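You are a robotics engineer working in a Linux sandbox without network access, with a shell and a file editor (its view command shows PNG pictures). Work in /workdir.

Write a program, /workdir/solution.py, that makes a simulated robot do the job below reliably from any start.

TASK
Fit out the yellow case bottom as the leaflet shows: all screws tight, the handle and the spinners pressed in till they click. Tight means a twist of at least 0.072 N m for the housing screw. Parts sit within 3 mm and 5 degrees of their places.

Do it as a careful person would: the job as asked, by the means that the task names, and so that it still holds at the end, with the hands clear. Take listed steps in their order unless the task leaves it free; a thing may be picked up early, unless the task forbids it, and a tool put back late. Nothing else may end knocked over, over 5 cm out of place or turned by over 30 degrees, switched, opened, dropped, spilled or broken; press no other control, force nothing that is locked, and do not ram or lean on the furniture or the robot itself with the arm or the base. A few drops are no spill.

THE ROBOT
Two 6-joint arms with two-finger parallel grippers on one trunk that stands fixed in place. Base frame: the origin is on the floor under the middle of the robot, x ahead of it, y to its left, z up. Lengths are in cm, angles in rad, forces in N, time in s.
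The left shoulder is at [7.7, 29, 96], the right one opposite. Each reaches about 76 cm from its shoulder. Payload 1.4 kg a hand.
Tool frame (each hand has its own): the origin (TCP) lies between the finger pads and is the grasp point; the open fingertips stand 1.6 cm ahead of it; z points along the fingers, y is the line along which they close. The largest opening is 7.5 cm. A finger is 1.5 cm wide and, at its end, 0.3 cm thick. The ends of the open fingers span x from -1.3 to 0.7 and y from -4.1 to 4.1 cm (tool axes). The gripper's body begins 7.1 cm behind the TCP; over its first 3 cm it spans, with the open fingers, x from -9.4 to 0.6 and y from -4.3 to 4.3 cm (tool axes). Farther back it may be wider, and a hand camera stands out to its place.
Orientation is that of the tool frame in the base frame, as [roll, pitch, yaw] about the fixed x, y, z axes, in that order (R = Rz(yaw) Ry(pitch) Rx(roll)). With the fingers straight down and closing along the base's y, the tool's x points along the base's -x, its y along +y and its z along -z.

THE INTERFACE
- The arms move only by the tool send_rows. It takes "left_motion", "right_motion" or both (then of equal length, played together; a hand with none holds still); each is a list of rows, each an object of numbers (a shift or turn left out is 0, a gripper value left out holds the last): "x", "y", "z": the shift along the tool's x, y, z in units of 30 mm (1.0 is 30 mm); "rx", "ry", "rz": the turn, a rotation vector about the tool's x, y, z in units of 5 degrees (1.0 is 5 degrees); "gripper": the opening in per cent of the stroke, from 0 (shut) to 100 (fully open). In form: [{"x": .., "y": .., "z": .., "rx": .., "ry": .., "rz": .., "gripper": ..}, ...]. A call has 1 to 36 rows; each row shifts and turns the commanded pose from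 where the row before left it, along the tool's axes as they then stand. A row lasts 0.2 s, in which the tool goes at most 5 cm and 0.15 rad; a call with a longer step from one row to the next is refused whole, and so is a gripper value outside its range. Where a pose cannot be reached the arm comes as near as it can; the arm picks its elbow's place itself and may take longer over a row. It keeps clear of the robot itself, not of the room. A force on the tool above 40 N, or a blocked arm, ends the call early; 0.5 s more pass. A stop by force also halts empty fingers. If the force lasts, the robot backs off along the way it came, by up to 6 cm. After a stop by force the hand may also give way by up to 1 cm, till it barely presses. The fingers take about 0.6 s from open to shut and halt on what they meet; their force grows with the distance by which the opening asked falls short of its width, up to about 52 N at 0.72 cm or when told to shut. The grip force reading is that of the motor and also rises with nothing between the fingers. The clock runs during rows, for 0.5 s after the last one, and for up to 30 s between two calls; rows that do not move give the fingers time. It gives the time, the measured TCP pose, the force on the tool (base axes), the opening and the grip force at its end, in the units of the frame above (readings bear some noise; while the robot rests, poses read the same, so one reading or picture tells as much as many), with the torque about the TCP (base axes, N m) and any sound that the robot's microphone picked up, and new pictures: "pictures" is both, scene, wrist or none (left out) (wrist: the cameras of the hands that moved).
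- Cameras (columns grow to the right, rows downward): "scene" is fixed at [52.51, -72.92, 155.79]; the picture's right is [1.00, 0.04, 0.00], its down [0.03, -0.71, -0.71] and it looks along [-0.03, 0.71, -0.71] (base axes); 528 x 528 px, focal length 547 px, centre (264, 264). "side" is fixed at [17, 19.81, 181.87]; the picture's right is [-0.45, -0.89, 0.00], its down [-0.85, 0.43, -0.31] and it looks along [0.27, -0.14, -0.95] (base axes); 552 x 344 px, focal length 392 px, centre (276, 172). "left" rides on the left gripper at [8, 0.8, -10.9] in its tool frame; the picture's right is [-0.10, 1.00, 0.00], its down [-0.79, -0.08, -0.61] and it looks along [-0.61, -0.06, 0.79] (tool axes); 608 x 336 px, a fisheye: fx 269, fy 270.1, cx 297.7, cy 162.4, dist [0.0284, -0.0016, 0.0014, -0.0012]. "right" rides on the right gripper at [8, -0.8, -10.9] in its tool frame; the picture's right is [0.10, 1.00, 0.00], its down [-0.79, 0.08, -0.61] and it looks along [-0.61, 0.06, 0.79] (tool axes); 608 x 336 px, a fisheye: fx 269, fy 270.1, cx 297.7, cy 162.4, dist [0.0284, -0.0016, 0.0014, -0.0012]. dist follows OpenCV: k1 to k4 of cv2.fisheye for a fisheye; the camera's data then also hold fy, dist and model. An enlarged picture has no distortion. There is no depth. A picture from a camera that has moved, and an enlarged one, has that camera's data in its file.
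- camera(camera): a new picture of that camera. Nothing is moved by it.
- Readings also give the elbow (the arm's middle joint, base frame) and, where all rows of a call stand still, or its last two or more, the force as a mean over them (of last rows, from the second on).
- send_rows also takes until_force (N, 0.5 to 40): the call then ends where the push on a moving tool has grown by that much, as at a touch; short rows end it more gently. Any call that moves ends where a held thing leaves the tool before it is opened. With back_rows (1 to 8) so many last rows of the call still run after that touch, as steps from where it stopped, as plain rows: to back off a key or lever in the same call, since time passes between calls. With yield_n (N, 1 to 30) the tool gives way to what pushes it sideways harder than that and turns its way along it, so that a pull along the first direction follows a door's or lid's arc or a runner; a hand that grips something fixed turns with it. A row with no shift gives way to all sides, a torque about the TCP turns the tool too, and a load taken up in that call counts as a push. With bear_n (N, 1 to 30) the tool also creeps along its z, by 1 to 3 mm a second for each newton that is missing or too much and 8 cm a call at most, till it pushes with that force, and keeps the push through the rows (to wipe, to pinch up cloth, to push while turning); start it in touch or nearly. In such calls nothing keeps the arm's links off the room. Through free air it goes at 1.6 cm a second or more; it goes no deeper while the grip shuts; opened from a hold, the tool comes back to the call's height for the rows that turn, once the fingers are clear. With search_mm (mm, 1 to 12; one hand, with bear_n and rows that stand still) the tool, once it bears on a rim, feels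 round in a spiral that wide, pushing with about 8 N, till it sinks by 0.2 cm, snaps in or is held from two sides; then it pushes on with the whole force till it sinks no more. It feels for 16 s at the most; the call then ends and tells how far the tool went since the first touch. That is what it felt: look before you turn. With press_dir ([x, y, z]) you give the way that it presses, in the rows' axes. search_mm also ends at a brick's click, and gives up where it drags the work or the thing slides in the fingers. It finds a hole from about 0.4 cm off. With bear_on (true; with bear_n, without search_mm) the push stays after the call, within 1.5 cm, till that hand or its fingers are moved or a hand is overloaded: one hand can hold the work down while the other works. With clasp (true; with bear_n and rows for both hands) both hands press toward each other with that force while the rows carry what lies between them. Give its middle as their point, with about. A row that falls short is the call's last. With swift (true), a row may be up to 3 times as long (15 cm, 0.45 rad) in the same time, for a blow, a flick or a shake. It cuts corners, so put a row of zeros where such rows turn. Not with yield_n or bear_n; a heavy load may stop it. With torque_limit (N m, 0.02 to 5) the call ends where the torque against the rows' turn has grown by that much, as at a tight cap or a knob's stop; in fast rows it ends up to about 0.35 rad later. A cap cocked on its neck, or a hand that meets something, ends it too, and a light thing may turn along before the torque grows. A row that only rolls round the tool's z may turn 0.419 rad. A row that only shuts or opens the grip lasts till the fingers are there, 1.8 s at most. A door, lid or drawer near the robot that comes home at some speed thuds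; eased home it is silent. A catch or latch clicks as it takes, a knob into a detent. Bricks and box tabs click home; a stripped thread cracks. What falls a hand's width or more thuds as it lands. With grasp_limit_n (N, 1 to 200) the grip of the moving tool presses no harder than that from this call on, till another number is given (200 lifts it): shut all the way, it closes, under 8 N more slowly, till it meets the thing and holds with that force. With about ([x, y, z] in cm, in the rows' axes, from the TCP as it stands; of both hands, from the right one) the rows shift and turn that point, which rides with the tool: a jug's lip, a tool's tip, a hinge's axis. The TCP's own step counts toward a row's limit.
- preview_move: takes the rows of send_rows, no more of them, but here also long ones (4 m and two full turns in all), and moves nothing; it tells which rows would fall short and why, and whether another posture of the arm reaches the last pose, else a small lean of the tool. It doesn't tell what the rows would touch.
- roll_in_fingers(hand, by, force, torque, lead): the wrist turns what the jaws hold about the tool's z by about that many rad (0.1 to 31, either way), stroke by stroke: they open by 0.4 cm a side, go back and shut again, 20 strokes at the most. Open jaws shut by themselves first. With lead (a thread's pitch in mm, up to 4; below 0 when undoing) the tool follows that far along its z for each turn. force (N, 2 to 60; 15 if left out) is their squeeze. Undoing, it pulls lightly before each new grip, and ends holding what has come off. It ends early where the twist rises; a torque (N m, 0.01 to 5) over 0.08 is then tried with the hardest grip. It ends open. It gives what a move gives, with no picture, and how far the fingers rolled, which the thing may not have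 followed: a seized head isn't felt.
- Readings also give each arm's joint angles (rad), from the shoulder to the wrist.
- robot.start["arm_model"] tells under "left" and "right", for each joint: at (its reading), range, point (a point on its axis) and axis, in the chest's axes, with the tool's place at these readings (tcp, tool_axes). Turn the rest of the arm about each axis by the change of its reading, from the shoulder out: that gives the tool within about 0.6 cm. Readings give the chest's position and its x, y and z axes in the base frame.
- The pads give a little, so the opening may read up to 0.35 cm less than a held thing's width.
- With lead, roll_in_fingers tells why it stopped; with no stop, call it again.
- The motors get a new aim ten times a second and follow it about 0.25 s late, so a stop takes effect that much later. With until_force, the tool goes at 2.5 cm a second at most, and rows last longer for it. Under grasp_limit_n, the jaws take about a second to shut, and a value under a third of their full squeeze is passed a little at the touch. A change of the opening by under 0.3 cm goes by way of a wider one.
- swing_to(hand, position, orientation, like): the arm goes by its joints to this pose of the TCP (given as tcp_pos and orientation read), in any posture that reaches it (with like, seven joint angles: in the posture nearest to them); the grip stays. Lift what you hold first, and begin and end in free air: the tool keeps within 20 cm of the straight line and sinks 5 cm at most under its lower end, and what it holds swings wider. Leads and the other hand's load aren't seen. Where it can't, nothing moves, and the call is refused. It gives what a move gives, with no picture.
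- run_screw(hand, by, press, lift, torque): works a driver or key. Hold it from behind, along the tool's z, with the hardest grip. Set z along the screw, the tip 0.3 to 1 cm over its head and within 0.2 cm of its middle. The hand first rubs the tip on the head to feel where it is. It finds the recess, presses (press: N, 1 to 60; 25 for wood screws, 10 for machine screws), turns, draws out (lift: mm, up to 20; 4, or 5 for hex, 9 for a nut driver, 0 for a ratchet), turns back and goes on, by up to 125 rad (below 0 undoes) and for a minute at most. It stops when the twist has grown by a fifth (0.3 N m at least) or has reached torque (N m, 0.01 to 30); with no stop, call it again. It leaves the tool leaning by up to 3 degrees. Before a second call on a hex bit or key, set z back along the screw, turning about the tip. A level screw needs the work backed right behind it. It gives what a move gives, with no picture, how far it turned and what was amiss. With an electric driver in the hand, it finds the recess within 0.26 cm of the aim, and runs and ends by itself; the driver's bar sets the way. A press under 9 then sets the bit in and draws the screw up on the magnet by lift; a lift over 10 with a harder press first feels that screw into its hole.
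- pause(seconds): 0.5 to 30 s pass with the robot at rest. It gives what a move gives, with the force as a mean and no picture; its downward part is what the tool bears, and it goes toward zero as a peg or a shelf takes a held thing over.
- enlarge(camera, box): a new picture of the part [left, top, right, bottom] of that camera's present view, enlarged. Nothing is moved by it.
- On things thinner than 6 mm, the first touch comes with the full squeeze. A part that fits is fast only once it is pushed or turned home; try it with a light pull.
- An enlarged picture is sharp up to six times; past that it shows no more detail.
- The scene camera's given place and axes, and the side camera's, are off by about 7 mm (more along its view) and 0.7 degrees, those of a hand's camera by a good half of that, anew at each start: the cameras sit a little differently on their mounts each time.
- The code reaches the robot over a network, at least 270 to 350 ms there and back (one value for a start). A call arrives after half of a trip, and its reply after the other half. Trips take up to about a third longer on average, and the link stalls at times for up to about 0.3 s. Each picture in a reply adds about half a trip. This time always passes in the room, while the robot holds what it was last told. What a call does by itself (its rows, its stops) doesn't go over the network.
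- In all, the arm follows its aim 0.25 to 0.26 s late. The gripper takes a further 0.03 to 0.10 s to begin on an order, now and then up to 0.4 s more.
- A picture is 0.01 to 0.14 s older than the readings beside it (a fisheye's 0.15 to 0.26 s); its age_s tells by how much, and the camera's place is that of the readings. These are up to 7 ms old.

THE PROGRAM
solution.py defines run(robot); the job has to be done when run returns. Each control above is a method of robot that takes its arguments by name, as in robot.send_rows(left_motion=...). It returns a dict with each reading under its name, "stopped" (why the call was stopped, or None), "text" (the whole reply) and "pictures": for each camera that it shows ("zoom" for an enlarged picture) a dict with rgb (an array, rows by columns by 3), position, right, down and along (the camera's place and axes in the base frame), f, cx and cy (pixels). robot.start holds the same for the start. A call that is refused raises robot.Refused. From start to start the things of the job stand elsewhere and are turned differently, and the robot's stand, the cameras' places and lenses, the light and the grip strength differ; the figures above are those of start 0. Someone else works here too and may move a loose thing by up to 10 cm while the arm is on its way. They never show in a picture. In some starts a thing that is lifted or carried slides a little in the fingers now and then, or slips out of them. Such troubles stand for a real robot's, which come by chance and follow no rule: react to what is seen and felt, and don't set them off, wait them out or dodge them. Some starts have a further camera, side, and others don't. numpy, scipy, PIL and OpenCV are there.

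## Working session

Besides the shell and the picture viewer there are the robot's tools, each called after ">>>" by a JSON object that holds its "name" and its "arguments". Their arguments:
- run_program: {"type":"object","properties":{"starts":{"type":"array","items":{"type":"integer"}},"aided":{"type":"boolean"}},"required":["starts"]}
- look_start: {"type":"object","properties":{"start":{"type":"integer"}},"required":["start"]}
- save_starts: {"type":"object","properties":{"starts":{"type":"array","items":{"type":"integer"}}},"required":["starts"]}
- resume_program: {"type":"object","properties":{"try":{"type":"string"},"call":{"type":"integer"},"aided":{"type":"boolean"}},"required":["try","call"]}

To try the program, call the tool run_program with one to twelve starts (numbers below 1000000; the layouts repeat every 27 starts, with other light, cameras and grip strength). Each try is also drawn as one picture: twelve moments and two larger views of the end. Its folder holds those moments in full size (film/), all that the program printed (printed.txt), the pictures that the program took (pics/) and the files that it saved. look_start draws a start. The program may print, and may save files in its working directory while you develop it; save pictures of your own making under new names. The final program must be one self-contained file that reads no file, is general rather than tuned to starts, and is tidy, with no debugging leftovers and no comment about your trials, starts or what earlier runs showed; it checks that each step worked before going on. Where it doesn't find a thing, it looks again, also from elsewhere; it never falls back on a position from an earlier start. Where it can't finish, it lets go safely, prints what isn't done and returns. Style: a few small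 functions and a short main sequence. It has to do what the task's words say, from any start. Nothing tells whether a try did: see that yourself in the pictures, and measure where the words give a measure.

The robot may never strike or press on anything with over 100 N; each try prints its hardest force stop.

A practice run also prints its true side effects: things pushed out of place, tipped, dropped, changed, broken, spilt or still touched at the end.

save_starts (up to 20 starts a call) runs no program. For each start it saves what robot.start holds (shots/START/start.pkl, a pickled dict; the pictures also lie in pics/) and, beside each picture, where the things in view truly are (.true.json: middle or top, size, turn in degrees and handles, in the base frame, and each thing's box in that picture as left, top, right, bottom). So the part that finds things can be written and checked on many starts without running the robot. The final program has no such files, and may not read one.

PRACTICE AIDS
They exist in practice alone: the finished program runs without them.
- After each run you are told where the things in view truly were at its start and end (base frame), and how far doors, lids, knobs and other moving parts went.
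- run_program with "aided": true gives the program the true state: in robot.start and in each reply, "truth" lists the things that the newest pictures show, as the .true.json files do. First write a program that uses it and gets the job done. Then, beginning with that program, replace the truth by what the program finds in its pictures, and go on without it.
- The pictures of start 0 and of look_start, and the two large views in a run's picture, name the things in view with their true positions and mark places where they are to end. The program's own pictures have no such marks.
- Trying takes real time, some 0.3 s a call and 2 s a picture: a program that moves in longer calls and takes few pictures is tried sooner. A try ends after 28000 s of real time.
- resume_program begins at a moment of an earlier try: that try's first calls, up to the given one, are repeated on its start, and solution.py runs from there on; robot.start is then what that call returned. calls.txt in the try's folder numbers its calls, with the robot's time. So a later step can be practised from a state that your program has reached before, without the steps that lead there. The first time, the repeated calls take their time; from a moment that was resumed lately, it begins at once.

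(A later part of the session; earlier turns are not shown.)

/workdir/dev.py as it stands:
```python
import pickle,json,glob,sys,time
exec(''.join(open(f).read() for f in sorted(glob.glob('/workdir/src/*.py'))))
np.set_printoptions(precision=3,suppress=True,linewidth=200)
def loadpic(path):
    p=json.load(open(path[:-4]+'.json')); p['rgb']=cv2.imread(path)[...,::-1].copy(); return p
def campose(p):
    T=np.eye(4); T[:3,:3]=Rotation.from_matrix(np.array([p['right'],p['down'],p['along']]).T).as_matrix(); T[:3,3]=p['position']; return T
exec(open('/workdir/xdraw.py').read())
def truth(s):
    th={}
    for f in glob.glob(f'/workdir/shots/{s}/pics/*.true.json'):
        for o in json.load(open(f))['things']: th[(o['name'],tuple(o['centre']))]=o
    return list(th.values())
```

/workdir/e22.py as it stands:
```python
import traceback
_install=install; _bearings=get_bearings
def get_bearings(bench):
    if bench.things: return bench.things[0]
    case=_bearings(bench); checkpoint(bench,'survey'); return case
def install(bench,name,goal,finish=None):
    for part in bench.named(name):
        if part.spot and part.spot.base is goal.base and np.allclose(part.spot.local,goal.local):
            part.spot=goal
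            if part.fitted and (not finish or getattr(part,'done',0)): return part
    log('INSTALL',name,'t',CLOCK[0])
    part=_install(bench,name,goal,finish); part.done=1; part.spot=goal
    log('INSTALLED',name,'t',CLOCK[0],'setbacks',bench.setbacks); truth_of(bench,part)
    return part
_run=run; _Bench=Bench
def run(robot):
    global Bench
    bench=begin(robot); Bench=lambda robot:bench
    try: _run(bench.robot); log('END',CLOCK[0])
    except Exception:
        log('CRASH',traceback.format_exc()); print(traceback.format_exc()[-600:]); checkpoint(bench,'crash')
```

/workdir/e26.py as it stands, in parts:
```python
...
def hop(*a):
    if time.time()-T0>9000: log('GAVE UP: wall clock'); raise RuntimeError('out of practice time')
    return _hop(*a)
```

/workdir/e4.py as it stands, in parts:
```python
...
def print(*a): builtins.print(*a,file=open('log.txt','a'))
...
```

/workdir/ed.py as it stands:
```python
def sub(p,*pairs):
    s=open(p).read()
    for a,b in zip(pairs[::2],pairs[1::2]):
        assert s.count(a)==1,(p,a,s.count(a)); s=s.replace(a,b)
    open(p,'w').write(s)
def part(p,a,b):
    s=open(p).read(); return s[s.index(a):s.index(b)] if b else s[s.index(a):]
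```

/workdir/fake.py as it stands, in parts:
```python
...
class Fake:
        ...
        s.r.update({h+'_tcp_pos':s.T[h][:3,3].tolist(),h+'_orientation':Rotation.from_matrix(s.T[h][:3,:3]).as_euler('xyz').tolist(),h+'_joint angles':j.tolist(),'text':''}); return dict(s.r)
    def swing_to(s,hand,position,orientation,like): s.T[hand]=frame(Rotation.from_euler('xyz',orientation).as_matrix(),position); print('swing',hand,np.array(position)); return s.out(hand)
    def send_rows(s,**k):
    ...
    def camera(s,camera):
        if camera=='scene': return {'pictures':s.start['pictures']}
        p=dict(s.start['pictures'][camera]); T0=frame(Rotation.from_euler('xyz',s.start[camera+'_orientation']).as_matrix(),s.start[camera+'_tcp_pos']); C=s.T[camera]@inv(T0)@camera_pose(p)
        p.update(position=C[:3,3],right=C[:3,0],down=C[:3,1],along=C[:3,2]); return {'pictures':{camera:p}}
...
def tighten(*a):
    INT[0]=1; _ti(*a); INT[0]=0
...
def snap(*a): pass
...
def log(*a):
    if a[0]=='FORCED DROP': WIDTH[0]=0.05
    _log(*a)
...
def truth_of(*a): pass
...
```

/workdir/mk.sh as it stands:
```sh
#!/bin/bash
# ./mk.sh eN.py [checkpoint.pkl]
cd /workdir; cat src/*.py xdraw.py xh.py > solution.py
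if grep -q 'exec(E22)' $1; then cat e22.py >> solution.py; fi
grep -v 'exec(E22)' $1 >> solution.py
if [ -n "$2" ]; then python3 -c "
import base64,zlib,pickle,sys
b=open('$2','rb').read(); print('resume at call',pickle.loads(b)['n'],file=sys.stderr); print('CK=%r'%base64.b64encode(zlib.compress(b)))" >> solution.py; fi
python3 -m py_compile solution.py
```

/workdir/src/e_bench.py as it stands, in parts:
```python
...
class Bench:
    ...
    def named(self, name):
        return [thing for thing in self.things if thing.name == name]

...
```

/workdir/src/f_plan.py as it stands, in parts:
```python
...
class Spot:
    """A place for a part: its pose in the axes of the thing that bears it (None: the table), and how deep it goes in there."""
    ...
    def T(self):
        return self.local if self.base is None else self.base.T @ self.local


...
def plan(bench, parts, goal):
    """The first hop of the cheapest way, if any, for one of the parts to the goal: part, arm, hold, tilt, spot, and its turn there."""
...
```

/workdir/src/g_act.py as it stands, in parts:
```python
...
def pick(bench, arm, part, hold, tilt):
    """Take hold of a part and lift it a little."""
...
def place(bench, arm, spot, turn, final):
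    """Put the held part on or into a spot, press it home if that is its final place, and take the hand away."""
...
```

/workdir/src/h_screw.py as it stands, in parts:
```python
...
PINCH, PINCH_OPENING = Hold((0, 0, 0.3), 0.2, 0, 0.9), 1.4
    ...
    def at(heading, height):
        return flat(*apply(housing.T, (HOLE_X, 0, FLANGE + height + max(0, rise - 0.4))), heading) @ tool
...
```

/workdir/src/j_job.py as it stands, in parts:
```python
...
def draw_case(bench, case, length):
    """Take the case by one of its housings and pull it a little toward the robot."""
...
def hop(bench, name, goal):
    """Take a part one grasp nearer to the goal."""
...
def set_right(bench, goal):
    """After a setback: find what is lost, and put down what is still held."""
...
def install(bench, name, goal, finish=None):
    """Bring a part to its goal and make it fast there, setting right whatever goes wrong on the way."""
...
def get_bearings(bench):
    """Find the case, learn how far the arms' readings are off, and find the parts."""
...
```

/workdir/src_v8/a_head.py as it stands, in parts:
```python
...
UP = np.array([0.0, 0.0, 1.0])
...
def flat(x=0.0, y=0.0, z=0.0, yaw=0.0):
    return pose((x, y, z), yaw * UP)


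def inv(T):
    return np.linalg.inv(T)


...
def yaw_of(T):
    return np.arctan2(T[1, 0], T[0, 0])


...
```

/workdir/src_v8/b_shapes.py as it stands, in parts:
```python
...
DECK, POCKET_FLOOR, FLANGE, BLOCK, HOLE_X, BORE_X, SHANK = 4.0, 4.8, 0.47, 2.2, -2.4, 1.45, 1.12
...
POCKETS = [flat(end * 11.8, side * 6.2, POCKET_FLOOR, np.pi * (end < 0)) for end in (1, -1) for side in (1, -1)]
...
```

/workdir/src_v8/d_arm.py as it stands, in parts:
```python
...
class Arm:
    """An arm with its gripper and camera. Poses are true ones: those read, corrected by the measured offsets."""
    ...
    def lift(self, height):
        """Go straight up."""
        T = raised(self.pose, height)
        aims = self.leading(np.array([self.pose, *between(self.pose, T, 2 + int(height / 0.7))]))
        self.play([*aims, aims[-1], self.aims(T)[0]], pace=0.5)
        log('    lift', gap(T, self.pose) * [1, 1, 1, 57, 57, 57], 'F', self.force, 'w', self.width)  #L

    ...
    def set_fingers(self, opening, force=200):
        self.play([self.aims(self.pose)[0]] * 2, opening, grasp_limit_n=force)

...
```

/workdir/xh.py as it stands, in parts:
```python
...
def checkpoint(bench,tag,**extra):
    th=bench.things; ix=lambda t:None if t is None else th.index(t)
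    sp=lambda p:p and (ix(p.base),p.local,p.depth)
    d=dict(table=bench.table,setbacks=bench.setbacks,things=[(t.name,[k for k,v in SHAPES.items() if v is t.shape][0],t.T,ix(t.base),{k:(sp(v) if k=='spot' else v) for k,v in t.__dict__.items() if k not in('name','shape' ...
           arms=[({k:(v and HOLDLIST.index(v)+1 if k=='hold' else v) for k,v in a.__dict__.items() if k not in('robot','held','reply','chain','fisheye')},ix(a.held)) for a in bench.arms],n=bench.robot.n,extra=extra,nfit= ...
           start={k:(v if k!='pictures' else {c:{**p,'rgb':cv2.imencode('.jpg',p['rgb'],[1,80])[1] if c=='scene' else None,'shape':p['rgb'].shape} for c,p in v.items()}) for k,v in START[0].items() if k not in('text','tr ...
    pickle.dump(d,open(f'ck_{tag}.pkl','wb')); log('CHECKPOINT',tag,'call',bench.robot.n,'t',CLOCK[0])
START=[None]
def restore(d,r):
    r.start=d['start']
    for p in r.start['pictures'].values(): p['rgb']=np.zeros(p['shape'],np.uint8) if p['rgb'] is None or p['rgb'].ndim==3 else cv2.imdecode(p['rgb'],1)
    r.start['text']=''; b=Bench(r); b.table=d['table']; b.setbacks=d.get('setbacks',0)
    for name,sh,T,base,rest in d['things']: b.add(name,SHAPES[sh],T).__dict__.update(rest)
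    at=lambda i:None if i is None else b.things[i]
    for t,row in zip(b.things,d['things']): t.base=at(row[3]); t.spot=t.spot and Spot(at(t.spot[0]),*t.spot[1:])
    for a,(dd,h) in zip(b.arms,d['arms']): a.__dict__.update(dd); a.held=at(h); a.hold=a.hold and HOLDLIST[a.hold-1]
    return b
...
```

```bash
cd /workdir; python3 - <<'E'
from ed import *
sub('xh.py',"(sp(v) if k=='spot' else v)","(sp(v) if k in('spot','goal') else v)","t.spot=t.spot and Spot(at(t.spot[0]),*t.spot[1:])","t.spot=t.spot and Spot(at(t.spot[0]),*t.spot[1:]); t.goal=t.goal and Spot(at(t.goal[0]),*t.goal[1:])")
E
cat > e27.py <<'E'
exec(E22)
class Enough(Exception): pass
def some_strokes(bench,screw):
    global turn_screw
    plain,n=turn_screw,[0]
    def counted(arm,*a):
        n[0]+=1
        if n[0]>7: arm.set_fingers(PINCH_OPENING); arm.lift(2.5); raise Enough
        return plain(arm,*a)
    turn_screw=counted
    try: tighten(bench,screw)
    except Enough: pass
    finally: turn_screw=plain
T0=time.time(); _play=Arm.play
def play(*a,**k):
    if time.time()-T0>2200: log('GAVE UP: wall clock'); raise RuntimeError('out of practice time')
    return _play(*a,**k)
Arm.play=play
_rtd=room_to_draw
def room_to_draw(b,c):
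    r=_rtd(b,c); log('room to draw',r,c.T[:3,3],c.first[:3,3],b.table); return r
def fit_out(bench):
    case=get_bearings(bench); eye=START[0]['pictures']['scene']['position']
    lay=min(EYES,key=lambda s:np.linalg.norm(np.subtract(EYES[s],eye)))
    log('PLAN start',lay)
    H=lambda k:install(bench,'housing',Spot(case,POCKETS[k],0.4))
    S=lambda h,f=None:install(bench,'screw',Spot(h,flat(HOLE_X,0,SHANK),FLANGE),f)
    B=lambda h:install(bench,'bush',Spot(h,flat(BORE_X,0,BLOCK+0.3),0.9),push_home)
    handle=lambda:install(bench,'handle',Spot(case,flat(z=DECK),0.9))
    if lay==25:
        h=H(2); S(h,some_strokes); handle(); S(H(3),some_strokes)
    elif lay==52:
        bs=[B(H(k)) for k in(2,1)]
        for b in bs: install(bench,'spinner',Spot(b,flat(z=0.4),1.8))
    elif lay in(21,20,3,12):
        b=B(H(1)); draw_case(bench,case,room_to_draw(bench,case)); set_right(bench,None)
        goal=Spot(case,POCKETS[2]@flat(BORE_X,0,BLOCK+.4),1.8); hop(bench,'spinner',goal)
        for i in range(6):
            part=[p for p in bench.named('spinner') if p.taken][0]; stand=part.spot
            part,arm,hold,tilt,spot,turn=plan(bench,[part],goal); turn=flat(yaw=yaw_of(inv(stand.T)@part.T))
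            pick(bench,arm,part,hold,tilt); snap(bench,arm,b.T[:3,3],7,f'out{bench.robot.n}'); truth_of(bench,b); place(bench,arm,stand,turn,False)
    else:
        S(H(2 if lay in(1,8,7) else 0),tighten)
        if lay in (1,17): handle()
E
python3 - >> e27.py <<'E'
import pickle
print('EYES=',{s:[float(x) for x in pickle.load(open(f'/workdir/shots/{s}/start.pkl','rb'))['pictures']['scene']['position']] for s in (25,52,21,20,3,12,1,8,7,2,17,9)})
E
tail -1 e27.py; ./mk.sh e27.py; (timeout 100 python3 fake.py 1 > /tmp/o1 2>&1 &) ; timeout 100 python3 fake.py 21 > /tmp/o21 2>&1; tail -3 /tmp/o1 /tmp/o21; grep -E "draw|INSTALL |plan|DRAWN|TROUBLE|CRASH|PLAN|END" /tmp/f21/log.txt /tmp/f1/log.txt| cut -c1-170
```

```text
EYES= {25: [-3.77, 122.11, 156.74], 52: [4.2, 89.39, 143.63], 21: [74.92, -78.98, 195.89], 20: [50.04, -72.09, 158.62], 3: [41.67, -84.71, 139.23], 12: [60.31, -60.55, 168.72], 1: [22.26, 88.93, 108.71], 8: [74.35, -82.79, 138.72], 7: [31.65, -105.93, 171.99], 2: [54.01, -77.09, 153.17], 17: [2.99, 104.1, 156.11], 9: [23.07, -30.95, 180.0]}
/tmp/f21/log.txt:PLAN start 21
/tmp/f21/log.txt:INSTALL housing t 0.0
/tmp/f21/log.txt:plan housing [53.7 27.4 74. ] -> [49.85 -8.23 78.8 ] case goal left Hold tilt 39 tool z [ 0.13 -0.62 -0.78] [ 0.03 -0.63 -0.78] incline 0.00 cost 3.27
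/tmp/f21/log.txt:INSTALL bush t 0.0
/tmp/f21/log.txt:plan bush [ 47.   -22.41  75.6 ] -> [49.91 -9.68 81.3 ] housing goal right Hold tilt 24 tool z [ 0.4  -0.09 -0.91] [ 0.34  0.22 -0.91] incline 0.00 cost 
/tmp/f21/log.txt:room to draw 0.0 [55.48  3.85 74.  ] [55.48  3.85 74.  ] 74.0
/tmp/f21/log.txt:draw case [55.48  3.85 74.  ] right 4.5 21.0 [-2.81 -0.45 -1.46 -1.4   8.55  4.09] F [ 0.4 -0.3  0.4] 4.4
/tmp/f21/log.txt:plan spinner [ 54.76 -21.16  76.25] -> [39.41  9.6  81.4 ] case goal right Hold tilt 27 tool z [ 0.08  0.48 -0.87] [ 0.45 -0.   -0.89] incline 0.00 cost 
/tmp/f21/log.txt:plan spinner [39.41  9.6  81.4 ] -> [39.41  9.6  81.4 ] case goal left Hold tilt 18 tool z [ 0.31 -0.   -0.95] [ 0.31 -0.   -0.95] incline 0.00 cost 1.42
/tmp/f21/log.txt:plan spinner [39.41  9.6  81.4 ] -> [39.41  9.6  81.4 ] case goal left Hold tilt 18 tool z [ 0.31 -0.   -0.95] [ 0.31 -0.   -0.95] incline 0.00 cost 1.42
/tmp/f21/log.txt:plan spinner [39.41  9.6  81.4 ] -> [39.41  9.6  81.4 ] case goal left Hold tilt 18 tool z [ 0.31 -0.   -0.95] [ 0.31 -0.   -0.95] incline 0.00 cost 1.42
/tmp/f21/log.txt:plan spinner [39.41  9.6  81.4 ] -> [39.41  9.6  81.4 ] case goal left Hold tilt 18 tool z [ 0.31 -0.   -0.95] [ 0.31 -0.   -0.95] incline 0.00 cost 1.42
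/tmp/f21/log.txt:plan spinner [39.41  9.6  81.4 ] -> [39.41  9.6  81.4 ] case goal left Hold tilt 18 tool z [ 0.31 -0.   -0.95] [ 0.31 -0.   -0.95] incline 0.00 cost 1.42
/tmp/f21/log.txt:plan spinner [39.41  9.6  81.4 ] -> [39.41  9.6  81.4 ] case goal left Hold tilt 18 tool z [ 0.31 -0.   -0.95] [ 0.31 -0.   -0.95] incline 0.00 cost 1.42
/tmp/f21/log.txt:END 0.0
/tmp/f1/log.txt:PLAN start 1
/tmp/f1/log.txt:INSTALL housing t 0.0
/tmp/f1/log.txt:plan housing [53.4 39.5 74. ] -> [63.05 12.67 78.8 ] case goal left Hold tilt 33 tool z [ 0.53  0.12 -0.84] [ 0.54 -0.01 -0.84] incline 0.00 cost 1.99
/tmp/f1/log.txt:INSTALL screw t 0.0
/tmp/f1/log.txt:room to draw 0.0 [56.62  0.99 74.  ] [56.62  0.99 74.  ] 74.0
/tmp/f1/log.txt:plan screw [ 38.35 -22.35  75.55] -> [63.   10.27 79.92] housing goal left Hold tilt 36 tool z [ 0.38 -0.45 -0.81] [ 0.58 -0.11 -0.81] incline 0.00 cost 2
/tmp/f1/log.txt:INSTALL handle t 0.0
/tmp/f1/log.txt:room to draw 0.0 [56.62  0.99 74.  ] [56.62  0.99 74.  ] 74.0
/tmp/f1/log.txt:plan handle [40. 28. 74.] -> [56.62  0.99 78.  ] case goal right Hold tilt 48 tool z [ 0.02  0.74 -0.67] [ 0.01  0.74 -0.67] incline 0.00 cost 4.43
/tmp/f1/log.txt:END 0.0tail: option used in invalid context -- 3
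```

```bash
cd /workdir; sed -i 's/^def survey(b,c): .*/def survey(b,c):\n    global Bench\n    keep,Bench=Bench,globals().get("_Bench",Bench); b.things+=true_bench(int(sys.argv[1]))[0].things[1:]; Bench=keep/' fake.py; ./mk.sh e27.py; cp solution.py sol_044.py
```

```text
(no output)
```

>>> {"name": "run_program", "arguments": {"starts": [25,52,21,20,3,12,1,8,7,2,17,9], "aided": true}}

```text
start 25: the program ran to its end; ended at 711 s after 324 calls; force stops 0; side effects: none; picture: runs/044_start25/film.png
truly, at the start (base frame, cm): case bottom middle [48.7, 27.9, 76.6], turned -90.0 degrees; swivel bush middle [39.0, 3.9, 75.2], turned -78.0 degrees; swivel bush middle [39.8, 0.0, 75.2], turned -78.0 degrees; wheel housing middle [48.1, 51.8, 75.1], turned -78.0 degrees; wheel housing middle [45.3, 62.1, 75.1], turned 105.0 degrees; swivel bush middle [40.7, -3.9, 75.2], turned -78.0 degrees; wheel housing middle [56.2, 50.6, 75.1], turned -90.0 degrees; swivel bush middle [41.5, -7.8, 75.2], turned -78.0 degrees; wheel housing middle [70.1, 53.6, 75.1], turned 88.0 degrees; housing screw middle [33.1, 9.7, 75.2], turned -94.0 degrees; twin spinner middle [50.9, -6.3, 78.3], turned -56.0 degrees; housing screw middle [32.8, 5.7, 75.2], turned -94.0 degrees; twin spinner middle [55.9, -13.8, 78.3], turned -56.0 degrees; housing screw middle [32.5, 1.7, 75.2], turned -94.0 degrees; twin spinner middle [58.4, -1.3, 78.3], turned -56.0 degrees; housing screw middle [32.2, -2.2, 75.2], turned -94.0 degrees
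truly, at the end (base frame, cm): case bottom middle [48.7, 27.9, 76.6], turned -90.0 degrees; swivel bush middle [39.0, 3.9, 75.2], turned -78.0 degrees; swivel bush middle [39.8, 0.0, 75.2], turned -78.0 degrees; wheel housing middle [55.0, 39.8, 79.9], turned 90.0 degrees; wheel housing middle [42.6, 39.8, 79.9], turned 90.0 degrees; swivel bush middle [40.7, -3.9, 75.2], turned -78.0 degrees; wheel housing middle [56.2, 50.6, 75.1], turned -90.0 degrees; swivel bush middle [41.5, -7.8, 75.2], turned -78.0 degrees; wheel housing middle [70.1, 53.6, 75.1], turned 88.0 degrees; twin spinner middle [50.9, -6.3, 78.3], turned -56.0 degrees; housing screw middle [42.6, 37.4, 79.2], turned -142.0 degrees; twin spinner middle [55.9, -13.8, 78.3], turned -56.0 degrees; housing screw middle [32.6, 1.7, 75.2], turned -95.0 degrees; twin spinner middle [58.4, -1.3, 78.3], turned -56.0 degrees; housing screw middle [32.2, -2.3, 75.2], turned -95.0 degrees; twin spinner middle [63.4, -8.8, 78.3], turned -56.0 degrees
Setback with a housing: the housing doesn't go home
Done: housings, screws, handle, bushes and spinners are fitted.

start 52: the program ran to its end; ended at 418 s after 209 calls; force stops 0; side effects: none; picture: runs/044_start52/film.png
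truly, at the start (base frame, cm): case bottom middle [48.7, 27.9, 76.6], turned -90.0 degrees; swivel bush middle [39.0, 3.9, 75.2], turned -78.0 degrees; swivel bush middle [39.8, 0.0, 75.2], turned -78.0 degrees; wheel housing middle [48.1, 51.8, 75.1], turned -78.0 degrees; wheel housing middle [45.3, 62.1, 75.1], turned 105.0 degrees; swivel bush middle [40.7, -3.9, 75.2], turned -78.0 degrees; wheel housing middle [56.2, 50.6, 75.1], turned -90.0 degrees; swivel bush middle [41.5, -7.8, 75.2], turned -78.0 degrees; wheel housing middle [70.1, 53.6, 75.1], turned 88.0 degrees; housing screw middle [33.1, 9.7, 75.2], turned -94.0 degrees; twin spinner middle [50.9, -6.3, 78.3], turned -56.0 degrees; housing screw middle [32.8, 5.7, 75.2], turned -94.0 degrees; twin spinner middle [55.9, -13.8, 78.3], turned -56.0 degrees; housing screw middle [32.5, 1.7, 75.2], turned -94.0 degrees; twin spinner middle [58.4, -1.3, 78.3], turned -56.0 degrees; housing screw middle [32.2, -2.2, 75.2], turned -94.0 degrees
truly, at the end (base frame, cm): case bottom middle [48.7, 27.9, 76.6], turned -90.0 degrees; swivel bush middle [55.0, 41.1, 80.6], turned -29.0 degrees; swivel bush middle [42.5, 14.6, 80.6], turned -68.0 degrees; wheel housing middle [42.4, 16.1, 79.9], turned -90.0 degrees; wheel housing middle [54.9, 39.6, 79.9], turned 90.0 degrees; swivel bush middle [40.7, -3.9, 75.2], turned -79.0 degrees; wheel housing middle [56.2, 50.6, 75.1], turned -90.0 degrees; swivel bush middle [41.5, -7.9, 75.2], turned -79.0 degrees; wheel housing middle [70.1, 53.6, 75.1], turned 88.0 degrees; housing screw middle [33.1, 9.7, 75.2], turned -94.0 degrees; twin spinner middle [50.9, -6.3, 78.3], turned -56.0 degrees; housing screw middle [32.8, 5.7, 75.2], turned -94.0 degrees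; twin spinner middle [55.9, -13.8, 78.3], turned -56.0 degrees; housing screw middle [32.5, 1.7, 75.2], turned -94.0 degrees; twin spinner middle [58.4, -1.3, 78.3], turned -56.0 degrees; housing screw middle [32.2, -2.2, 75.2], turned -94.0 degrees
inner',Spot(b,flat(z=0.4),1.8))
                 ~~~~~~~^^^^^^^^^^^^^^^^^^^^^^^^^^^^^^^^^^^^^^^^^
  File "solution.py", line 2000, in install
    part=_install(bench,name,goal,finish); part.done=1; part.spot=goal
  File "solution.py", line 1839, in install
    install(bench, "bush", bush.goal, push_home)
    ~~~~~~~^^^^^^^^^^^^^^^^^^^^^^^^^^^^^^^^^^^^^
  File "solution.py", line 1996, in install
    if part.spot and part.spot.base is goal.base and np.allclose(part.spot.local,goal.local):
                                       ^^^^^^^^^
AttributeError: 'NoneType' object has no attribute 'base'

start 21: the program ran to its end; ended at 836 s after 436 calls; force stops 0; side effects: none; picture: runs/044_start21/film.png
truly, at the start (base frame, cm): case bottom middle [56.1, 3.3, 76.6], turned -88.0 degrees; swivel bush middle [47.0, -22.4, 75.2], turned -93.0 degrees; swivel bush middle [46.8, -26.4, 75.2], turned -93.0 degrees; wheel housing middle [53.7, 27.4, 75.1], turned -78.0 degrees; wheel housing middle [48.1, 37.9, 75.1], turned 81.0 degrees; swivel bush middle [46.6, -30.4, 75.2], turned -93.0 degrees; wheel housing middle [63.6, 26.2, 75.1], turned -91.0 degrees; swivel bush middle [46.4, -34.4, 75.2], turned -93.0 degrees; wheel housing middle [65.5, 40.6, 75.1], turned 72.0 degrees; twin spinner middle [54.6, -22.5, 78.3], turned -100.0 degrees; twin spinner middle [52.9, -31.3, 78.3], turned -100.0 degrees; housing screw middle [40.0, -25.0, 75.2], turned -81.0 degrees; twin spinner middle [63.4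, -24.1, 78.3], turned -100.0 degrees; housing screw middle [40.6, -28.9, 75.2], turned -81.0 degrees; twin spinner middle [61.8, -32.9, 78.3], turned -100.0 degrees; grab handle middle [40.7, 32.3, 75.6], turned -99.0 degrees
truly, at the end (base frame, cm): case bottom middle [52.8, 3.0, 76.6], turned -88.0 degrees; swivel bush middle [47.0, -10.5, 80.6], turned -71.0 degrees; swivel bush middle [46.8, -26.4, 75.2], turned -93.0 degrees; wheel housing middle [47.0, -9.0, 79.9], turned -88.0 degrees; wheel housing middle [48.1, 37.9, 75.1], turned 81.0 degrees; swivel bush middle [46.6, -30.4, 75.2], turned -93.0 degrees; wheel housing middle [63.6, 26.2, 75.1], turned -91.0 degrees; swivel bush middle [46.4, -34.4, 75.2], turned -93.0 degrees; wheel housing middle [65.5, 40.6, 75.1], turned 72.0 degrees; housing screw middle [38.7, -17.1, 75.2], turned -81.0 degrees; twin spinner middle [54.6, -22.5, 78.3], turned -100.0 degrees; housing screw middle [39.4, -21.0, 75.2], turned -81.0 degrees; twin spinner middle [47.7, -9.3, 83.7], turned 62.0 degrees; twin spinner middle [63.4, -24.1, 78.3], turned -100.0 degrees; twin spinner middle [61.8, -32.9, 78.3], turned -100.0 degrees; grab handle middle [40.7, 32.3, 75.6], turned -99.0 degrees
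Done: housings, screws, handle, bushes and spinners are fitted.

start 20: the program ran to its end; ended at 859 s after 424 calls; force stops 0; side effects: none; picture: runs/044_start20/film.png
truly, at the start (base frame, cm): case bottom middle [57.0, 4.4, 76.6], turned -92.0 degrees; swivel bush middle [45.9, -23.8, 75.2], turned -94.0 degrees; swivel bush middle [45.7, -27.7, 75.2], turned -94.0 degrees; wheel housing middle [49.3, 28.9, 75.1], turned -91.0 degrees; wheel housing middle [49.9, 38.5, 75.1], turned 96.0 degrees; swivel bush middle [45.4, -31.7, 75.2], turned -94.0 degrees; wheel housing middle [62.3, 30.0, 75.1], turned -112.0 degrees; swivel bush middle [45.1, -35.7, 75.2], turned -94.0 degrees; wheel housing middle [65.3, 41.9, 75.1], turned 60.0 degrees; twin spinner middle [52.2, -24.5, 78.3], turned -69.0 degrees; twin spinner middle [55.5, -32.9, 78.3], turned -69.0 degrees; twin spinner middle [60.6, -21.3, 78.3], turned -69.0 degrees; twin spinner middle [63.9, -29.7, 78.3], turned -69.0 degrees; grab handle middle [38.5, 28.9, 75.6], turned -109.0 degrees; cross screwdriver middle [37.9, -0.1, 75.5], turned -87.0 degrees; bush rack middle [45.5, -29.7, 74.6], turned -94.0 degrees
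truly, at the end (base frame, cm): case bottom middle [55.1, 4.2, 76.6], turned -93.0 degrees; swivel bush middle [46.0, -23.7, 75.2], turned -93.0 degrees; swivel bush middle [45.7, -27.7, 75.2], turned -93.0 degrees; wheel housing middle [48.3, -7.2, 79.9], turned -93.0 degrees; wheel housing middle [49.9, 38.5, 75.1], turned 96.0 degrees; swivel bush middle [45.5, -31.7, 75.2], turned -93.0 degrees; wheel housing middle [62.3, 30.0, 75.1], turned -112.0 degrees; swivel bush middle [48.3, -8.7, 80.6], turned -58.0 degrees; wheel housing middle [65.3, 41.9, 75.1], turned 60.0 degrees; housing screw middle [36.9, -14.3, 75.2], turned -87.0 degrees; twin spinner middle [49.0, -7.6, 83.7], turned 57.0 degrees; housing screw middle [37.1, -18.3, 75.2], turned -87.0 degrees; twin spinner middle [55.5, -32.9, 78.3], turned -69.0 degrees; housing screw middle [37.3, -22.3, 75.2], turned -87.0 degrees; twin spinner middle [60.6, -21.3, 78.3], turned -69.0 degrees; housing screw middle [37.5, -26.3, 75.2], turned -87.0 degrees
Done: housings, screws, handle, bushes and spinners are fitted.

start 3: the program ran to its end; ended at 987 s after 493 calls; force stops 0; side effects: none; picture: runs/044_start3/film.png
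truly, at the start (base frame, cm): case bottom middle [55.2, 2.4, 76.6], turned -83.0 degrees; swivel bush middle [47.0, -21.2, 75.2], turned -90.0 degrees; swivel bush middle [47.0, -25.2, 75.2], turned -90.0 degrees; wheel housing middle [51.7, 29.5, 75.1], turned -98.0 degrees; wheel housing middle [52.8, 40.4, 75.1], turned 94.0 degrees; swivel bush middle [47.0, -29.2, 75.2], turned -90.0 degrees; wheel housing middle [62.0, 29.2, 75.1], turned -84.0 degrees; swivel bush middle [47.0, -33.2, 75.2], turned -90.0 degrees; wheel housing middle [74.8, 30.0, 75.1], turned 100.0 degrees; housing screw middle [39.7, -21.9, 75.2], turned -101.0 degrees; twin spinner middle [58.6, -25.0, 78.3], turned -123.0 degrees; housing screw middle [38.9, -25.8, 75.2], turned -101.0 degrees; twin spinner middle [53.7, -32.6, 78.3], turned -123.0 degrees; housing screw middle [38.2, -29.7, 75.2], turned -101.0 degrees; twin spinner middle [66.2, -29.8, 78.3], turned -123.0 degrees; housing screw middle [37.4, -33.6, 75.2], turned -101.0 degrees
truly, at the end (base frame, cm): case bottom middle [53.5, 2.1, 76.6], turned -83.0 degrees; swivel bush middle [48.8, -11.7, 80.6], turned -101.0 degrees; swivel bush middle [47.0, -25.2, 75.2], turned -90.0 degrees; wheel housing middle [48.6, -10.3, 79.9], turned -83.0 degrees; wheel housing middle [52.8, 40.4, 75.1], turned 94.0 degrees; swivel bush middle [47.0, -29.2, 75.2], turned -90.0 degrees; wheel housing middle [62.0, 29.2, 75.1], turned -84.0 degrees; swivel bush middle [47.0, -33.2, 75.2], turned -90.0 degrees; wheel housing middle [74.8, 30.0, 75.1], turned 100.0 degrees; housing screw middle [39.7, -21.9, 75.2], turned -101.0 degrees; twin spinner middle [58.6, -25.0, 78.3], turned -123.0 degrees; housing screw middle [38.9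, -25.8, 75.2], turned -101.0 degrees; twin spinner middle [47.5, -11.2, 83.7], turned 156.0 degrees; housing screw middle [38.2, -29.7, 75.2], turned -101.0 degrees; twin spinner middle [66.2, -29.8, 78.3], turned -123.0 degrees; housing screw middle [37.4, -33.6, 75.2], turned -101.0 degrees
Setback with a bush: the bush doesn't go home
Done: housings, screws, handle, bushes and spinners are fitted.

start 12: the program ran to its end; ended at 836 s after 430 calls; force stops 0; side effects: none; picture: runs/044_start12/film.png
truly, at the start (base frame, cm): case bottom middle [55.2, 2.3, 76.6], turned -93.0 degrees; swivel bush middle [45.9, -20.6, 75.2], turned -89.0 degrees; swivel bush middle [45.9, -24.6, 75.2], turned -89.0 degrees; wheel housing middle [50.5, 29.6, 75.1], turned -121.0 degrees; wheel housing middle [53.7, 42.0, 75.1], turned 58.0 degrees; swivel bush middle [46.0, -28.6, 75.2], turned -89.0 degrees; wheel housing middle [71.5, 28.7, 75.1], turned -102.0 degrees; swivel bush middle [46.0, -32.6, 75.2], turned -89.0 degrees; wheel housing middle [70.9, 39.1, 75.1], turned 115.0 degrees; twin spinner middle [56.4, -27.5, 78.3], turned -110.0 degrees; twin spinner middle [53.2, -36.0, 78.3], turned -110.0 degrees; twin spinner middle [64.8, -30.6, 78.3], turned -110.0 degrees; housing screw middle [39.9, -32.7, 75.2], turned -95.0 degrees; twin spinner middle [61.7, -39.1, 78.3], turned -110.0 degrees; grab handle middle [38.0, 30.4, 75.6], turned -101.0 degrees; cross screwdriver middle [38.2, 4.6, 75.5], turned -82.0 degrees
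truly, at the end (base frame, cm): case bottom middle [53.4, 2.2, 76.6], turned -93.0 degrees; swivel bush middle [45.9, -20.6, 75.2], turned -89.0 degrees; swivel bush middle [46.4, -10.5, 80.6], turned -61.0 degrees; wheel housing middle [46.5, -9.1, 79.9], turned -93.0 degrees; wheel housing middle [53.7, 42.0, 75.1], turned 58.0 degrees; swivel bush middle [46.0, -28.6, 75.2], turned -89.0 degrees; wheel housing middle [71.5, 28.7, 75.1], turned -102.0 degrees; swivel bush middle [46.0, -32.6, 75.2], turned -89.0 degrees; wheel housing middle [70.9, 39.1, 75.1], turned 115.0 degrees; housing screw middle [41.0, -20.7, 75.2], turned -95.0 degrees; twin spinner middle [56.3, -27.5, 78.3], turned -110.0 degrees; twin spinner middle [47.2, -9.4, 83.7], turned 56.0 degrees; housing screw middle [40.3, -28.7, 75.2], turned -95.0 degrees; twin spinner middle [64.8, -30.6, 78.3], turned -110.0 degrees; housing screw middle [39.9, -32.7, 75.2], turned -95.0 degrees; twin spinner middle [61.7, -39.1, 78.3], turned -110.0 degrees
Done: housings, screws, handle, bushes and spinners are fitted.

start 1: the program ran to its end; ended at 941 s after 402 calls; force stops 0; side effects: none; picture: runs/044_start1/film.png
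truly, at the start (base frame, cm): case bottom middle [57.4, 1.7, 76.6], turned -91.0 degrees; swivel bush middle [46.6, -19.9, 75.2], turned -86.0 degrees; swivel bush middle [46.9, -23.9, 75.2], turned -86.0 degrees; wheel housing middle [49.6, 27.5, 75.1], turned -90.0 degrees; wheel housing middle [53.4, 39.5, 75.1], turned 103.0 degrees; swivel bush middle [47.2, -27.9, 75.2], turned -86.0 degrees; wheel housing middle [59.4, 25.0, 75.1], turned -90.0 degrees; swivel bush middle [47.5, -31.8, 75.2], turned -86.0 degrees; wheel housing middle [71.5, 34.3, 75.1], turned 77.0 degrees; housing screw middle [39.8, -22.5, 75.2], turned -104.0 degrees; twin spinner middle [56.9, -26.5, 78.3], turned -107.0 degrees; housing screw middle [38.8, -26.4, 75.2], turned -104.0 degrees; twin spinner middle [54.2, -35.1, 78.3], turned -107.0 degrees; housing screw middle [37.9, -30.3, 75.2], turned -104.0 degrees; twin spinner middle [65.5, -29.2, 78.3], turned -107.0 degrees; housing screw middle [36.9, -34.2, 75.2], turned -104.0 degrees
truly, at the end (base frame, cm): case bottom middle [56.2, 3.0, 76.6], turned -91.0 degrees; swivel bush middle [46.6, -19.9, 75.2], turned -86.0 degrees; swivel bush middle [46.9, -23.9, 75.2], turned -86.0 degrees; wheel housing middle [49.6, 27.5, 75.1], turned -90.0 degrees; wheel housing middle [62.5, 14.8, 79.9], turned 89.0 degrees; swivel bush middle [47.2, -27.9, 75.2], turned -86.0 degrees; wheel housing middle [59.4, 25.0, 75.1], turned -90.0 degrees; swivel bush middle [47.5, -31.8, 75.2], turned -86.0 degrees; wheel housing middle [71.5, 34.3, 75.1], turned 77.0 degrees; housing screw middle [62.5, 12.3, 78.9], turned -180.0 degrees; twin spinner middle [56.9, -26.5, 78.3], turned -107.0 degrees; housing screw middle [38.9, -26.5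, 75.2], turned -104.0 degrees; twin spinner middle [54.2, -35.1, 78.3], turned -107.0 degrees; housing screw middle [37.9, -30.3, 75.2], turned -104.0 degrees; twin spinner middle [65.5, -29.2, 78.3], turned -107.0 degrees; housing screw middle [36.9, -34.2, 75.2], turned -104.0 degrees
Done: housings, screws, handle, bushes and spinners are fitted.

start 8: the program ran to its end; ended at 931 s after 391 calls; force stops 0; side effects: none; picture: runs/044_start8/film.png
truly, at the start (base frame, cm): case bottom middle [56.9, 1.0, 76.6], turned -90.0 degrees; swivel bush middle [46.0, -21.0, 75.2], turned -90.0 degrees; swivel bush middle [46.0, -25.0, 75.2], turned -90.0 degrees; wheel housing middle [46.5, 24.4, 75.1], turned -90.0 degrees; wheel housing middle [47.8, 36.3, 75.1], turned 101.0 degrees; swivel bush middle [46.0, -29.0, 75.2], turned -90.0 degrees; wheel housing middle [57.9, 29.9, 75.1], turned -79.0 degrees; swivel bush middle [46.0, -33.0, 75.2], turned -90.0 degrees; wheel housing middle [76.2, 28.8, 75.1], turned 114.0 degrees; housing screw middle [37.9, -25.2, 75.2], turned -76.0 degrees; twin spinner middle [53.1, -29.3, 78.3], turned -59.0 degrees; housing screw middle [38.9, -29.1, 75.2], turned -76.0 degrees; twin spinner middle [57.8, -36.9, 78.3], turned -59.0 degrees; housing screw middle [39.8, -32.9, 75.2], turned -76.0 degrees; twin spinner middle [60.8, -24.6, 78.3], turned -59.0 degrees; housing screw middle [40.8, -36.8, 75.2], turned -76.0 degrees
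truly, at the end (base frame, cm): case bottom middle [56.0, 1.8, 76.6], turned -90.0 degrees; swivel bush middle [46.0, -21.0, 75.2], turned -90.0 degrees; swivel bush middle [46.0, -25.0, 75.2], turned -90.0 degrees; wheel housing middle [46.5, 24.4, 75.1], turned -90.0 degrees; wheel housing middle [62.3, 13.5, 79.9], turned 90.0 degrees; swivel bush middle [46.0, -29.0, 75.2], turned -90.0 degrees; wheel housing middle [57.9, 29.9, 75.1], turned -79.0 degrees; swivel bush middle [46.0, -33.0, 75.2], turned -90.0 degrees; wheel housing middle [76.2, 28.8, 75.1], turned 114.0 degrees; housing screw middle [62.3, 11.2, 78.9], turned -169.0 degrees; twin spinner middle [53.1, -29.3, 78.3], turned -59.0 degrees; housing screw middle [38.9, -29.1, 75.2], turned -76.0 degrees; twin spinner middle [57.8, -36.9, 78.3], turned -59.0 degrees; housing screw middle [39.8, -33.0, 75.2], turned -76.0 degrees; twin spinner middle [60.8, -24.6, 78.3], turned -59.0 degrees; housing screw middle [40.8, -36.9, 75.2], turned -76.0 degrees
Done: housings, screws, handle, bushes and spinners are fitted.

start 7: the program ran to its end; ended at 679 s after 278 calls; force stops 0; side effects: none; picture: runs/044_start7/film.png
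truly, at the start (base frame, cm): case bottom middle [56.7, 4.1, 76.6], turned -94.0 degrees; swivel bush middle [47.0, -21.3, 75.2], turned -85.0 degrees; swivel bush middle [47.3, -25.3, 75.2], turned -85.0 degrees; wheel housing middle [53.6, 28.4, 75.1], turned -96.0 degrees; wheel housing middle [51.9, 39.5, 75.1], turned 92.0 degrees; swivel bush middle [47.6, -29.3, 75.2], turned -85.0 degrees; wheel housing middle [63.9, 30.8, 75.1], turned -83.0 degrees; swivel bush middle [47.9, -33.3, 75.2], turned -85.0 degrees; wheel housing middle [76.6, 33.6, 75.1], turned 126.0 degrees; twin spinner middle [57.0, -28.3, 78.3], turned -104.0 degrees; twin spinner middle [54.7, -37.0, 78.3], turned -104.0 degrees; twin spinner middle [65.7, -30.6, 78.3], turned -104.0 degrees; twin spinner middle [63.4, -39.3, 78.3], turned -104.0 degrees; grab handle middle [44.0, 29.8, 75.6], turned -80.0 degrees; cross screwdriver middle [41.5, 2.5, 75.5], turned -89.0 degrees; screw rack middle [40.1, -29.2, 74.6], turned -82.0 degrees
truly, at the end (base frame, cm): case bottom middle [54.9, 4.6, 76.6], turned -93.0 degrees; swivel bush middle [47.0, -21.3, 75.2], turned -85.0 degrees; swivel bush middle [47.3, -25.3, 75.2], turned -85.0 degrees; wheel housing middle [53.6, 28.4, 75.1], turned -96.0 degrees; wheel housing middle [61.6, 16.2, 79.9], turned 87.0 degrees; swivel bush middle [47.6, -29.3, 75.2], turned -85.0 degrees; wheel housing middle [63.9, 30.8, 75.1], turned -83.0 degrees; swivel bush middle [47.9, -33.3, 75.2], turned -85.0 degrees; wheel housing middle [76.6, 33.6, 75.1], turned 126.0 degrees; housing screw middle [61.5, 13.7, 78.9], turned -175.0 degrees; twin spinner middle [57.0, -28.3, 78.3], turned -104.0 degrees; housing screw middle [39.8, -27.2, 75.2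], turned -82.0 degrees; twin spinner middle [54.7, -37.0, 78.3], turned -104.0 degrees; housing screw middle [40.3, -31.2, 75.2], turned -82.0 degrees; twin spinner middle [65.7, -30.6, 78.3], turned -104.0 degrees; housing screw middle [40.9, -35.1, 75.2], turned -82.0 degrees
Done: housings, screws, handle, bushes and spinners are fitted.

start 2: the program ran to its end; ended at 967 s after 399 calls; force stops 0; side effects: none; picture: runs/044_start2/film.png
truly, at the start (base frame, cm): case bottom middle [56.5, 3.6, 76.6], turned -90.0 degrees; swivel bush middle [46.0, -17.5, 75.2], turned -92.0 degrees; swivel bush middle [45.8, -21.5, 75.2], turned -92.0 degrees; wheel housing middle [50.7, 28.7, 75.1], turned -88.0 degrees; wheel housing middle [51.7, 39.4, 75.1], turned 94.0 degrees; swivel bush middle [45.7, -25.5, 75.2], turned -92.0 degrees; wheel housing middle [64.1, 30.8, 75.1], turned -101.0 degrees; swivel bush middle [45.5, -29.5, 75.2], turned -92.0 degrees; wheel housing middle [75.4, 35.3, 75.1], turned 61.0 degrees; twin spinner middle [55.9, -29.4, 78.3], turned -97.0 degrees; twin spinner middle [54.8, -38.3, 78.3], turned -97.0 degrees; housing screw middle [37.2, -23.1, 75.2], turned -99.0 degrees; twin spinner middle [64.9, -30.6, 78.3], turned -97.0 degrees; housing screw middle [36.6, -27.1, 75.2], turned -99.0 degrees; twin spinner middle [63.7, -39.5, 78.3], turned -97.0 degrees; grab handle middle [39.9, 27.6, 75.6], turned -116.0 degrees
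truly, at the end (base frame, cm): case bottom middle [54.3, 2.2, 76.6], turned -91.0 degrees; swivel bush middle [46.0, -17.5, 75.2], turned -92.0 degrees; swivel bush middle [45.8, -21.5, 75.2], turned -92.0 degrees; wheel housing middle [60.4, -9.7, 79.9], turned -91.0 degrees; wheel housing middle [51.7, 39.4, 75.1], turned 94.0 degrees; swivel bush middle [45.7, -25.5, 75.2], turned -92.0 degrees; wheel housing middle [64.1, 30.8, 75.1], turned -101.0 degrees; swivel bush middle [45.5, -29.5, 75.2], turned -92.0 degrees; wheel housing middle [75.4, 35.3, 75.1], turned 61.0 degrees; housing screw middle [38.6, -15.2, 75.2], turned -99.0 degrees; twin spinner middle [55.9, -29.4, 78.3], turned -97.0 degrees; housing screw middle [60.4, -7.3, 78.9], turned 144.0 degrees; twin spinner middle [54.8, -38.3, 78.3], turned -97.0 degrees; housing screw middle [37.3, -23.1, 75.2], turned -99.0 degrees; twin spinner middle [64.9, -30.6, 78.3], turned -97.0 degrees; housing screw middle [36.6, -27.1, 75.2], turned -99.0 degrees
Done: housings, screws, handle, bushes and spinners are fitted.

start 17: the program ran to its end; ended at 1086 s after 460 calls; force stops 0; side effects: none; picture: runs/044_start17/film.png
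truly, at the start (base frame, cm): case bottom middle [55.8, 2.6, 76.6], turned -97.0 degrees; swivel bush middle [45.4, -20.6, 75.2], turned -84.0 degrees; swivel bush middle [45.8, -24.5, 75.2], turned -84.0 degrees; wheel housing middle [49.5, 27.3, 75.1], turned -91.0 degrees; wheel housing middle [53.7, 39.1, 75.1], turned 80.0 degrees; swivel bush middle [46.2, -28.5, 75.2], turned -84.0 degrees; wheel housing middle [62.1, 27.6, 75.1], turned -104.0 degrees; swivel bush middle [46.6, -32.5, 75.2], turned -84.0 degrees; wheel housing middle [73.4, 36.1, 75.1], turned 109.0 degrees; twin spinner middle [52.3, -23.5, 78.3], turned -84.0 degrees; twin spinner middle [53.3, -32.4, 78.3], turned -84.0 degrees; twin spinner middle [61.3, -22.5, 78.3], turned -84.0 degrees; twin spinner middle [62.2, -31.4, 78.3], turned -84.0 degrees; grab handle middle [38.9, 33.8, 75.6], turned -93.0 degrees; cross screwdriver middle [37.6, 8.6, 75.5], turned -78.0 degrees; bush rack middle [46.0, -26.5, 74.6], turned -84.0 degrees
truly, at the end (base frame, cm): case bottom middle [54.1, 1.7, 76.6], turned -98.0 degrees; swivel bush middle [45.4, -20.6, 75.2], turned -84.0 degrees; swivel bush middle [45.8, -24.5, 75.2], turned -84.0 degrees; wheel housing middle [49.5, 27.3, 75.1], turned -91.0 degrees; wheel housing middle [53.7, 39.1, 75.1], turned 80.0 degrees; swivel bush middle [46.2, -28.5, 75.2], turned -84.0 degrees; wheel housing middle [58.5, -10.9, 79.9], turned -99.0 degrees; swivel bush middle [46.6, -32.5, 75.2], turned -84.0 degrees; wheel housing middle [73.4, 36.1, 75.1], turned 109.0 degrees; housing screw middle [36.5, -13.2, 75.2], turned -76.0 degrees; twin spinner middle [52.3, -23.5, 78.3], turned -84.0 degrees; housing screw middle [37.5, -17.0, 75.2],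 turned -76.0 degrees; twin spinner middle [53.3, -32.4, 78.3], turned -84.0 degrees; housing screw middle [38.4, -20.9, 75.2], turned -76.0 degrees; twin spinner middle [61.3, -22.5, 78.3], turned -84.0 degrees; housing screw middle [58.8, -8.5, 78.9], turned 90.0 degrees
Setback with a screw: stopped in row 6 (left hand): the held thing left the tool; the commanded pose is now the measured one
Setback with a screw: stopped in row 2 (left hand): the held thing left the tool; the commanded pose is now the measured one
Done: housings, screws, handle, bushes and spinners are fitted.

start 9: the program ran to its end; ended at 745 s after 305 calls; force stops 0; side effects: none; picture: runs/044_start9/film.png
truly, at the start (base frame, cm): case bottom middle [54.6, -9.5, 76.6], turned -95.0 degrees; swivel bush middle [49.9, -31.5, 75.2], turned -84.0 degrees; swivel bush middle [50.3, -35.5, 75.2], turned -84.0 degrees; wheel housing middle [50.9, 17.1, 75.1], turned -103.0 degrees; wheel housing middle [48.7, 27.2, 75.1], turned 101.0 degrees; swivel bush middle [50.7, -39.5, 75.2], turned -84.0 degrees; wheel housing middle [62.1, 15.2, 75.1], turned -120.0 degrees; swivel bush middle [51.1, -43.5, 75.2], turned -84.0 degrees; wheel housing middle [58.5, 28.8, 75.1], turned 102.0 degrees; twin spinner middle [57.1, -36.1, 78.3], turned -92.0 degrees; twin spinner middle [56.8, -45.1, 78.3], turned -92.0 degrees; twin spinner middle [66.1, -36.4, 78.3], turned -92.0 degrees; twin spinner middle [65.8, -45.4, 78.3], turned -92.0 degrees; grab handle middle [38.1, 15.5, 75.6], turned -99.0 degrees; screw rack middle [37.1, -41.5, 74.6], turned -99.0 degrees; cross screwdriver middle [38.5, -7.3, 75.5], turned -91.0 degrees
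truly, at the end (base frame, cm): case bottom middle [53.2, -9.8, 76.6], turned -95.0 degrees; swivel bush middle [49.9, -31.5, 75.2], turned -84.0 degrees; swivel bush middle [50.3, -35.5, 75.2], turned -84.0 degrees; wheel housing middle [58.4, -22.1, 79.9], turned -95.0 degrees; wheel housing middle [48.7, 27.2, 75.1], turned 101.0 degrees; swivel bush middle [50.7, -39.5, 75.2], turned -84.0 degrees; wheel housing middle [62.1, 15.2, 75.1], turned -120.0 degrees; swivel bush middle [51.1, -43.5, 75.2], turned -84.0 degrees; wheel housing middle [58.5, 28.8, 75.1], turned 102.0 degrees; twin spinner middle [57.1, -36.1, 78.3], turned -92.0 degrees; twin spinner middle [56.8, -45.1, 78.3], turned -92.0 degrees; twin spinner middle [66.1, -36.4, 78.3], turned -92.0 degrees; twin spinner middle [65.8, -45.4, 78.3], turned -92.0 degrees; grab handle middle [38.1, 15.5, 75.6], turned -99.0 degrees; screw rack middle [37.2, -41.5, 74.6], turned -100.0 degrees; bush rack middle [50.5, -37.5, 74.6], turned -84.0 degrees
Done: housings, screws, handle, bushes and spinners are fitted.
```

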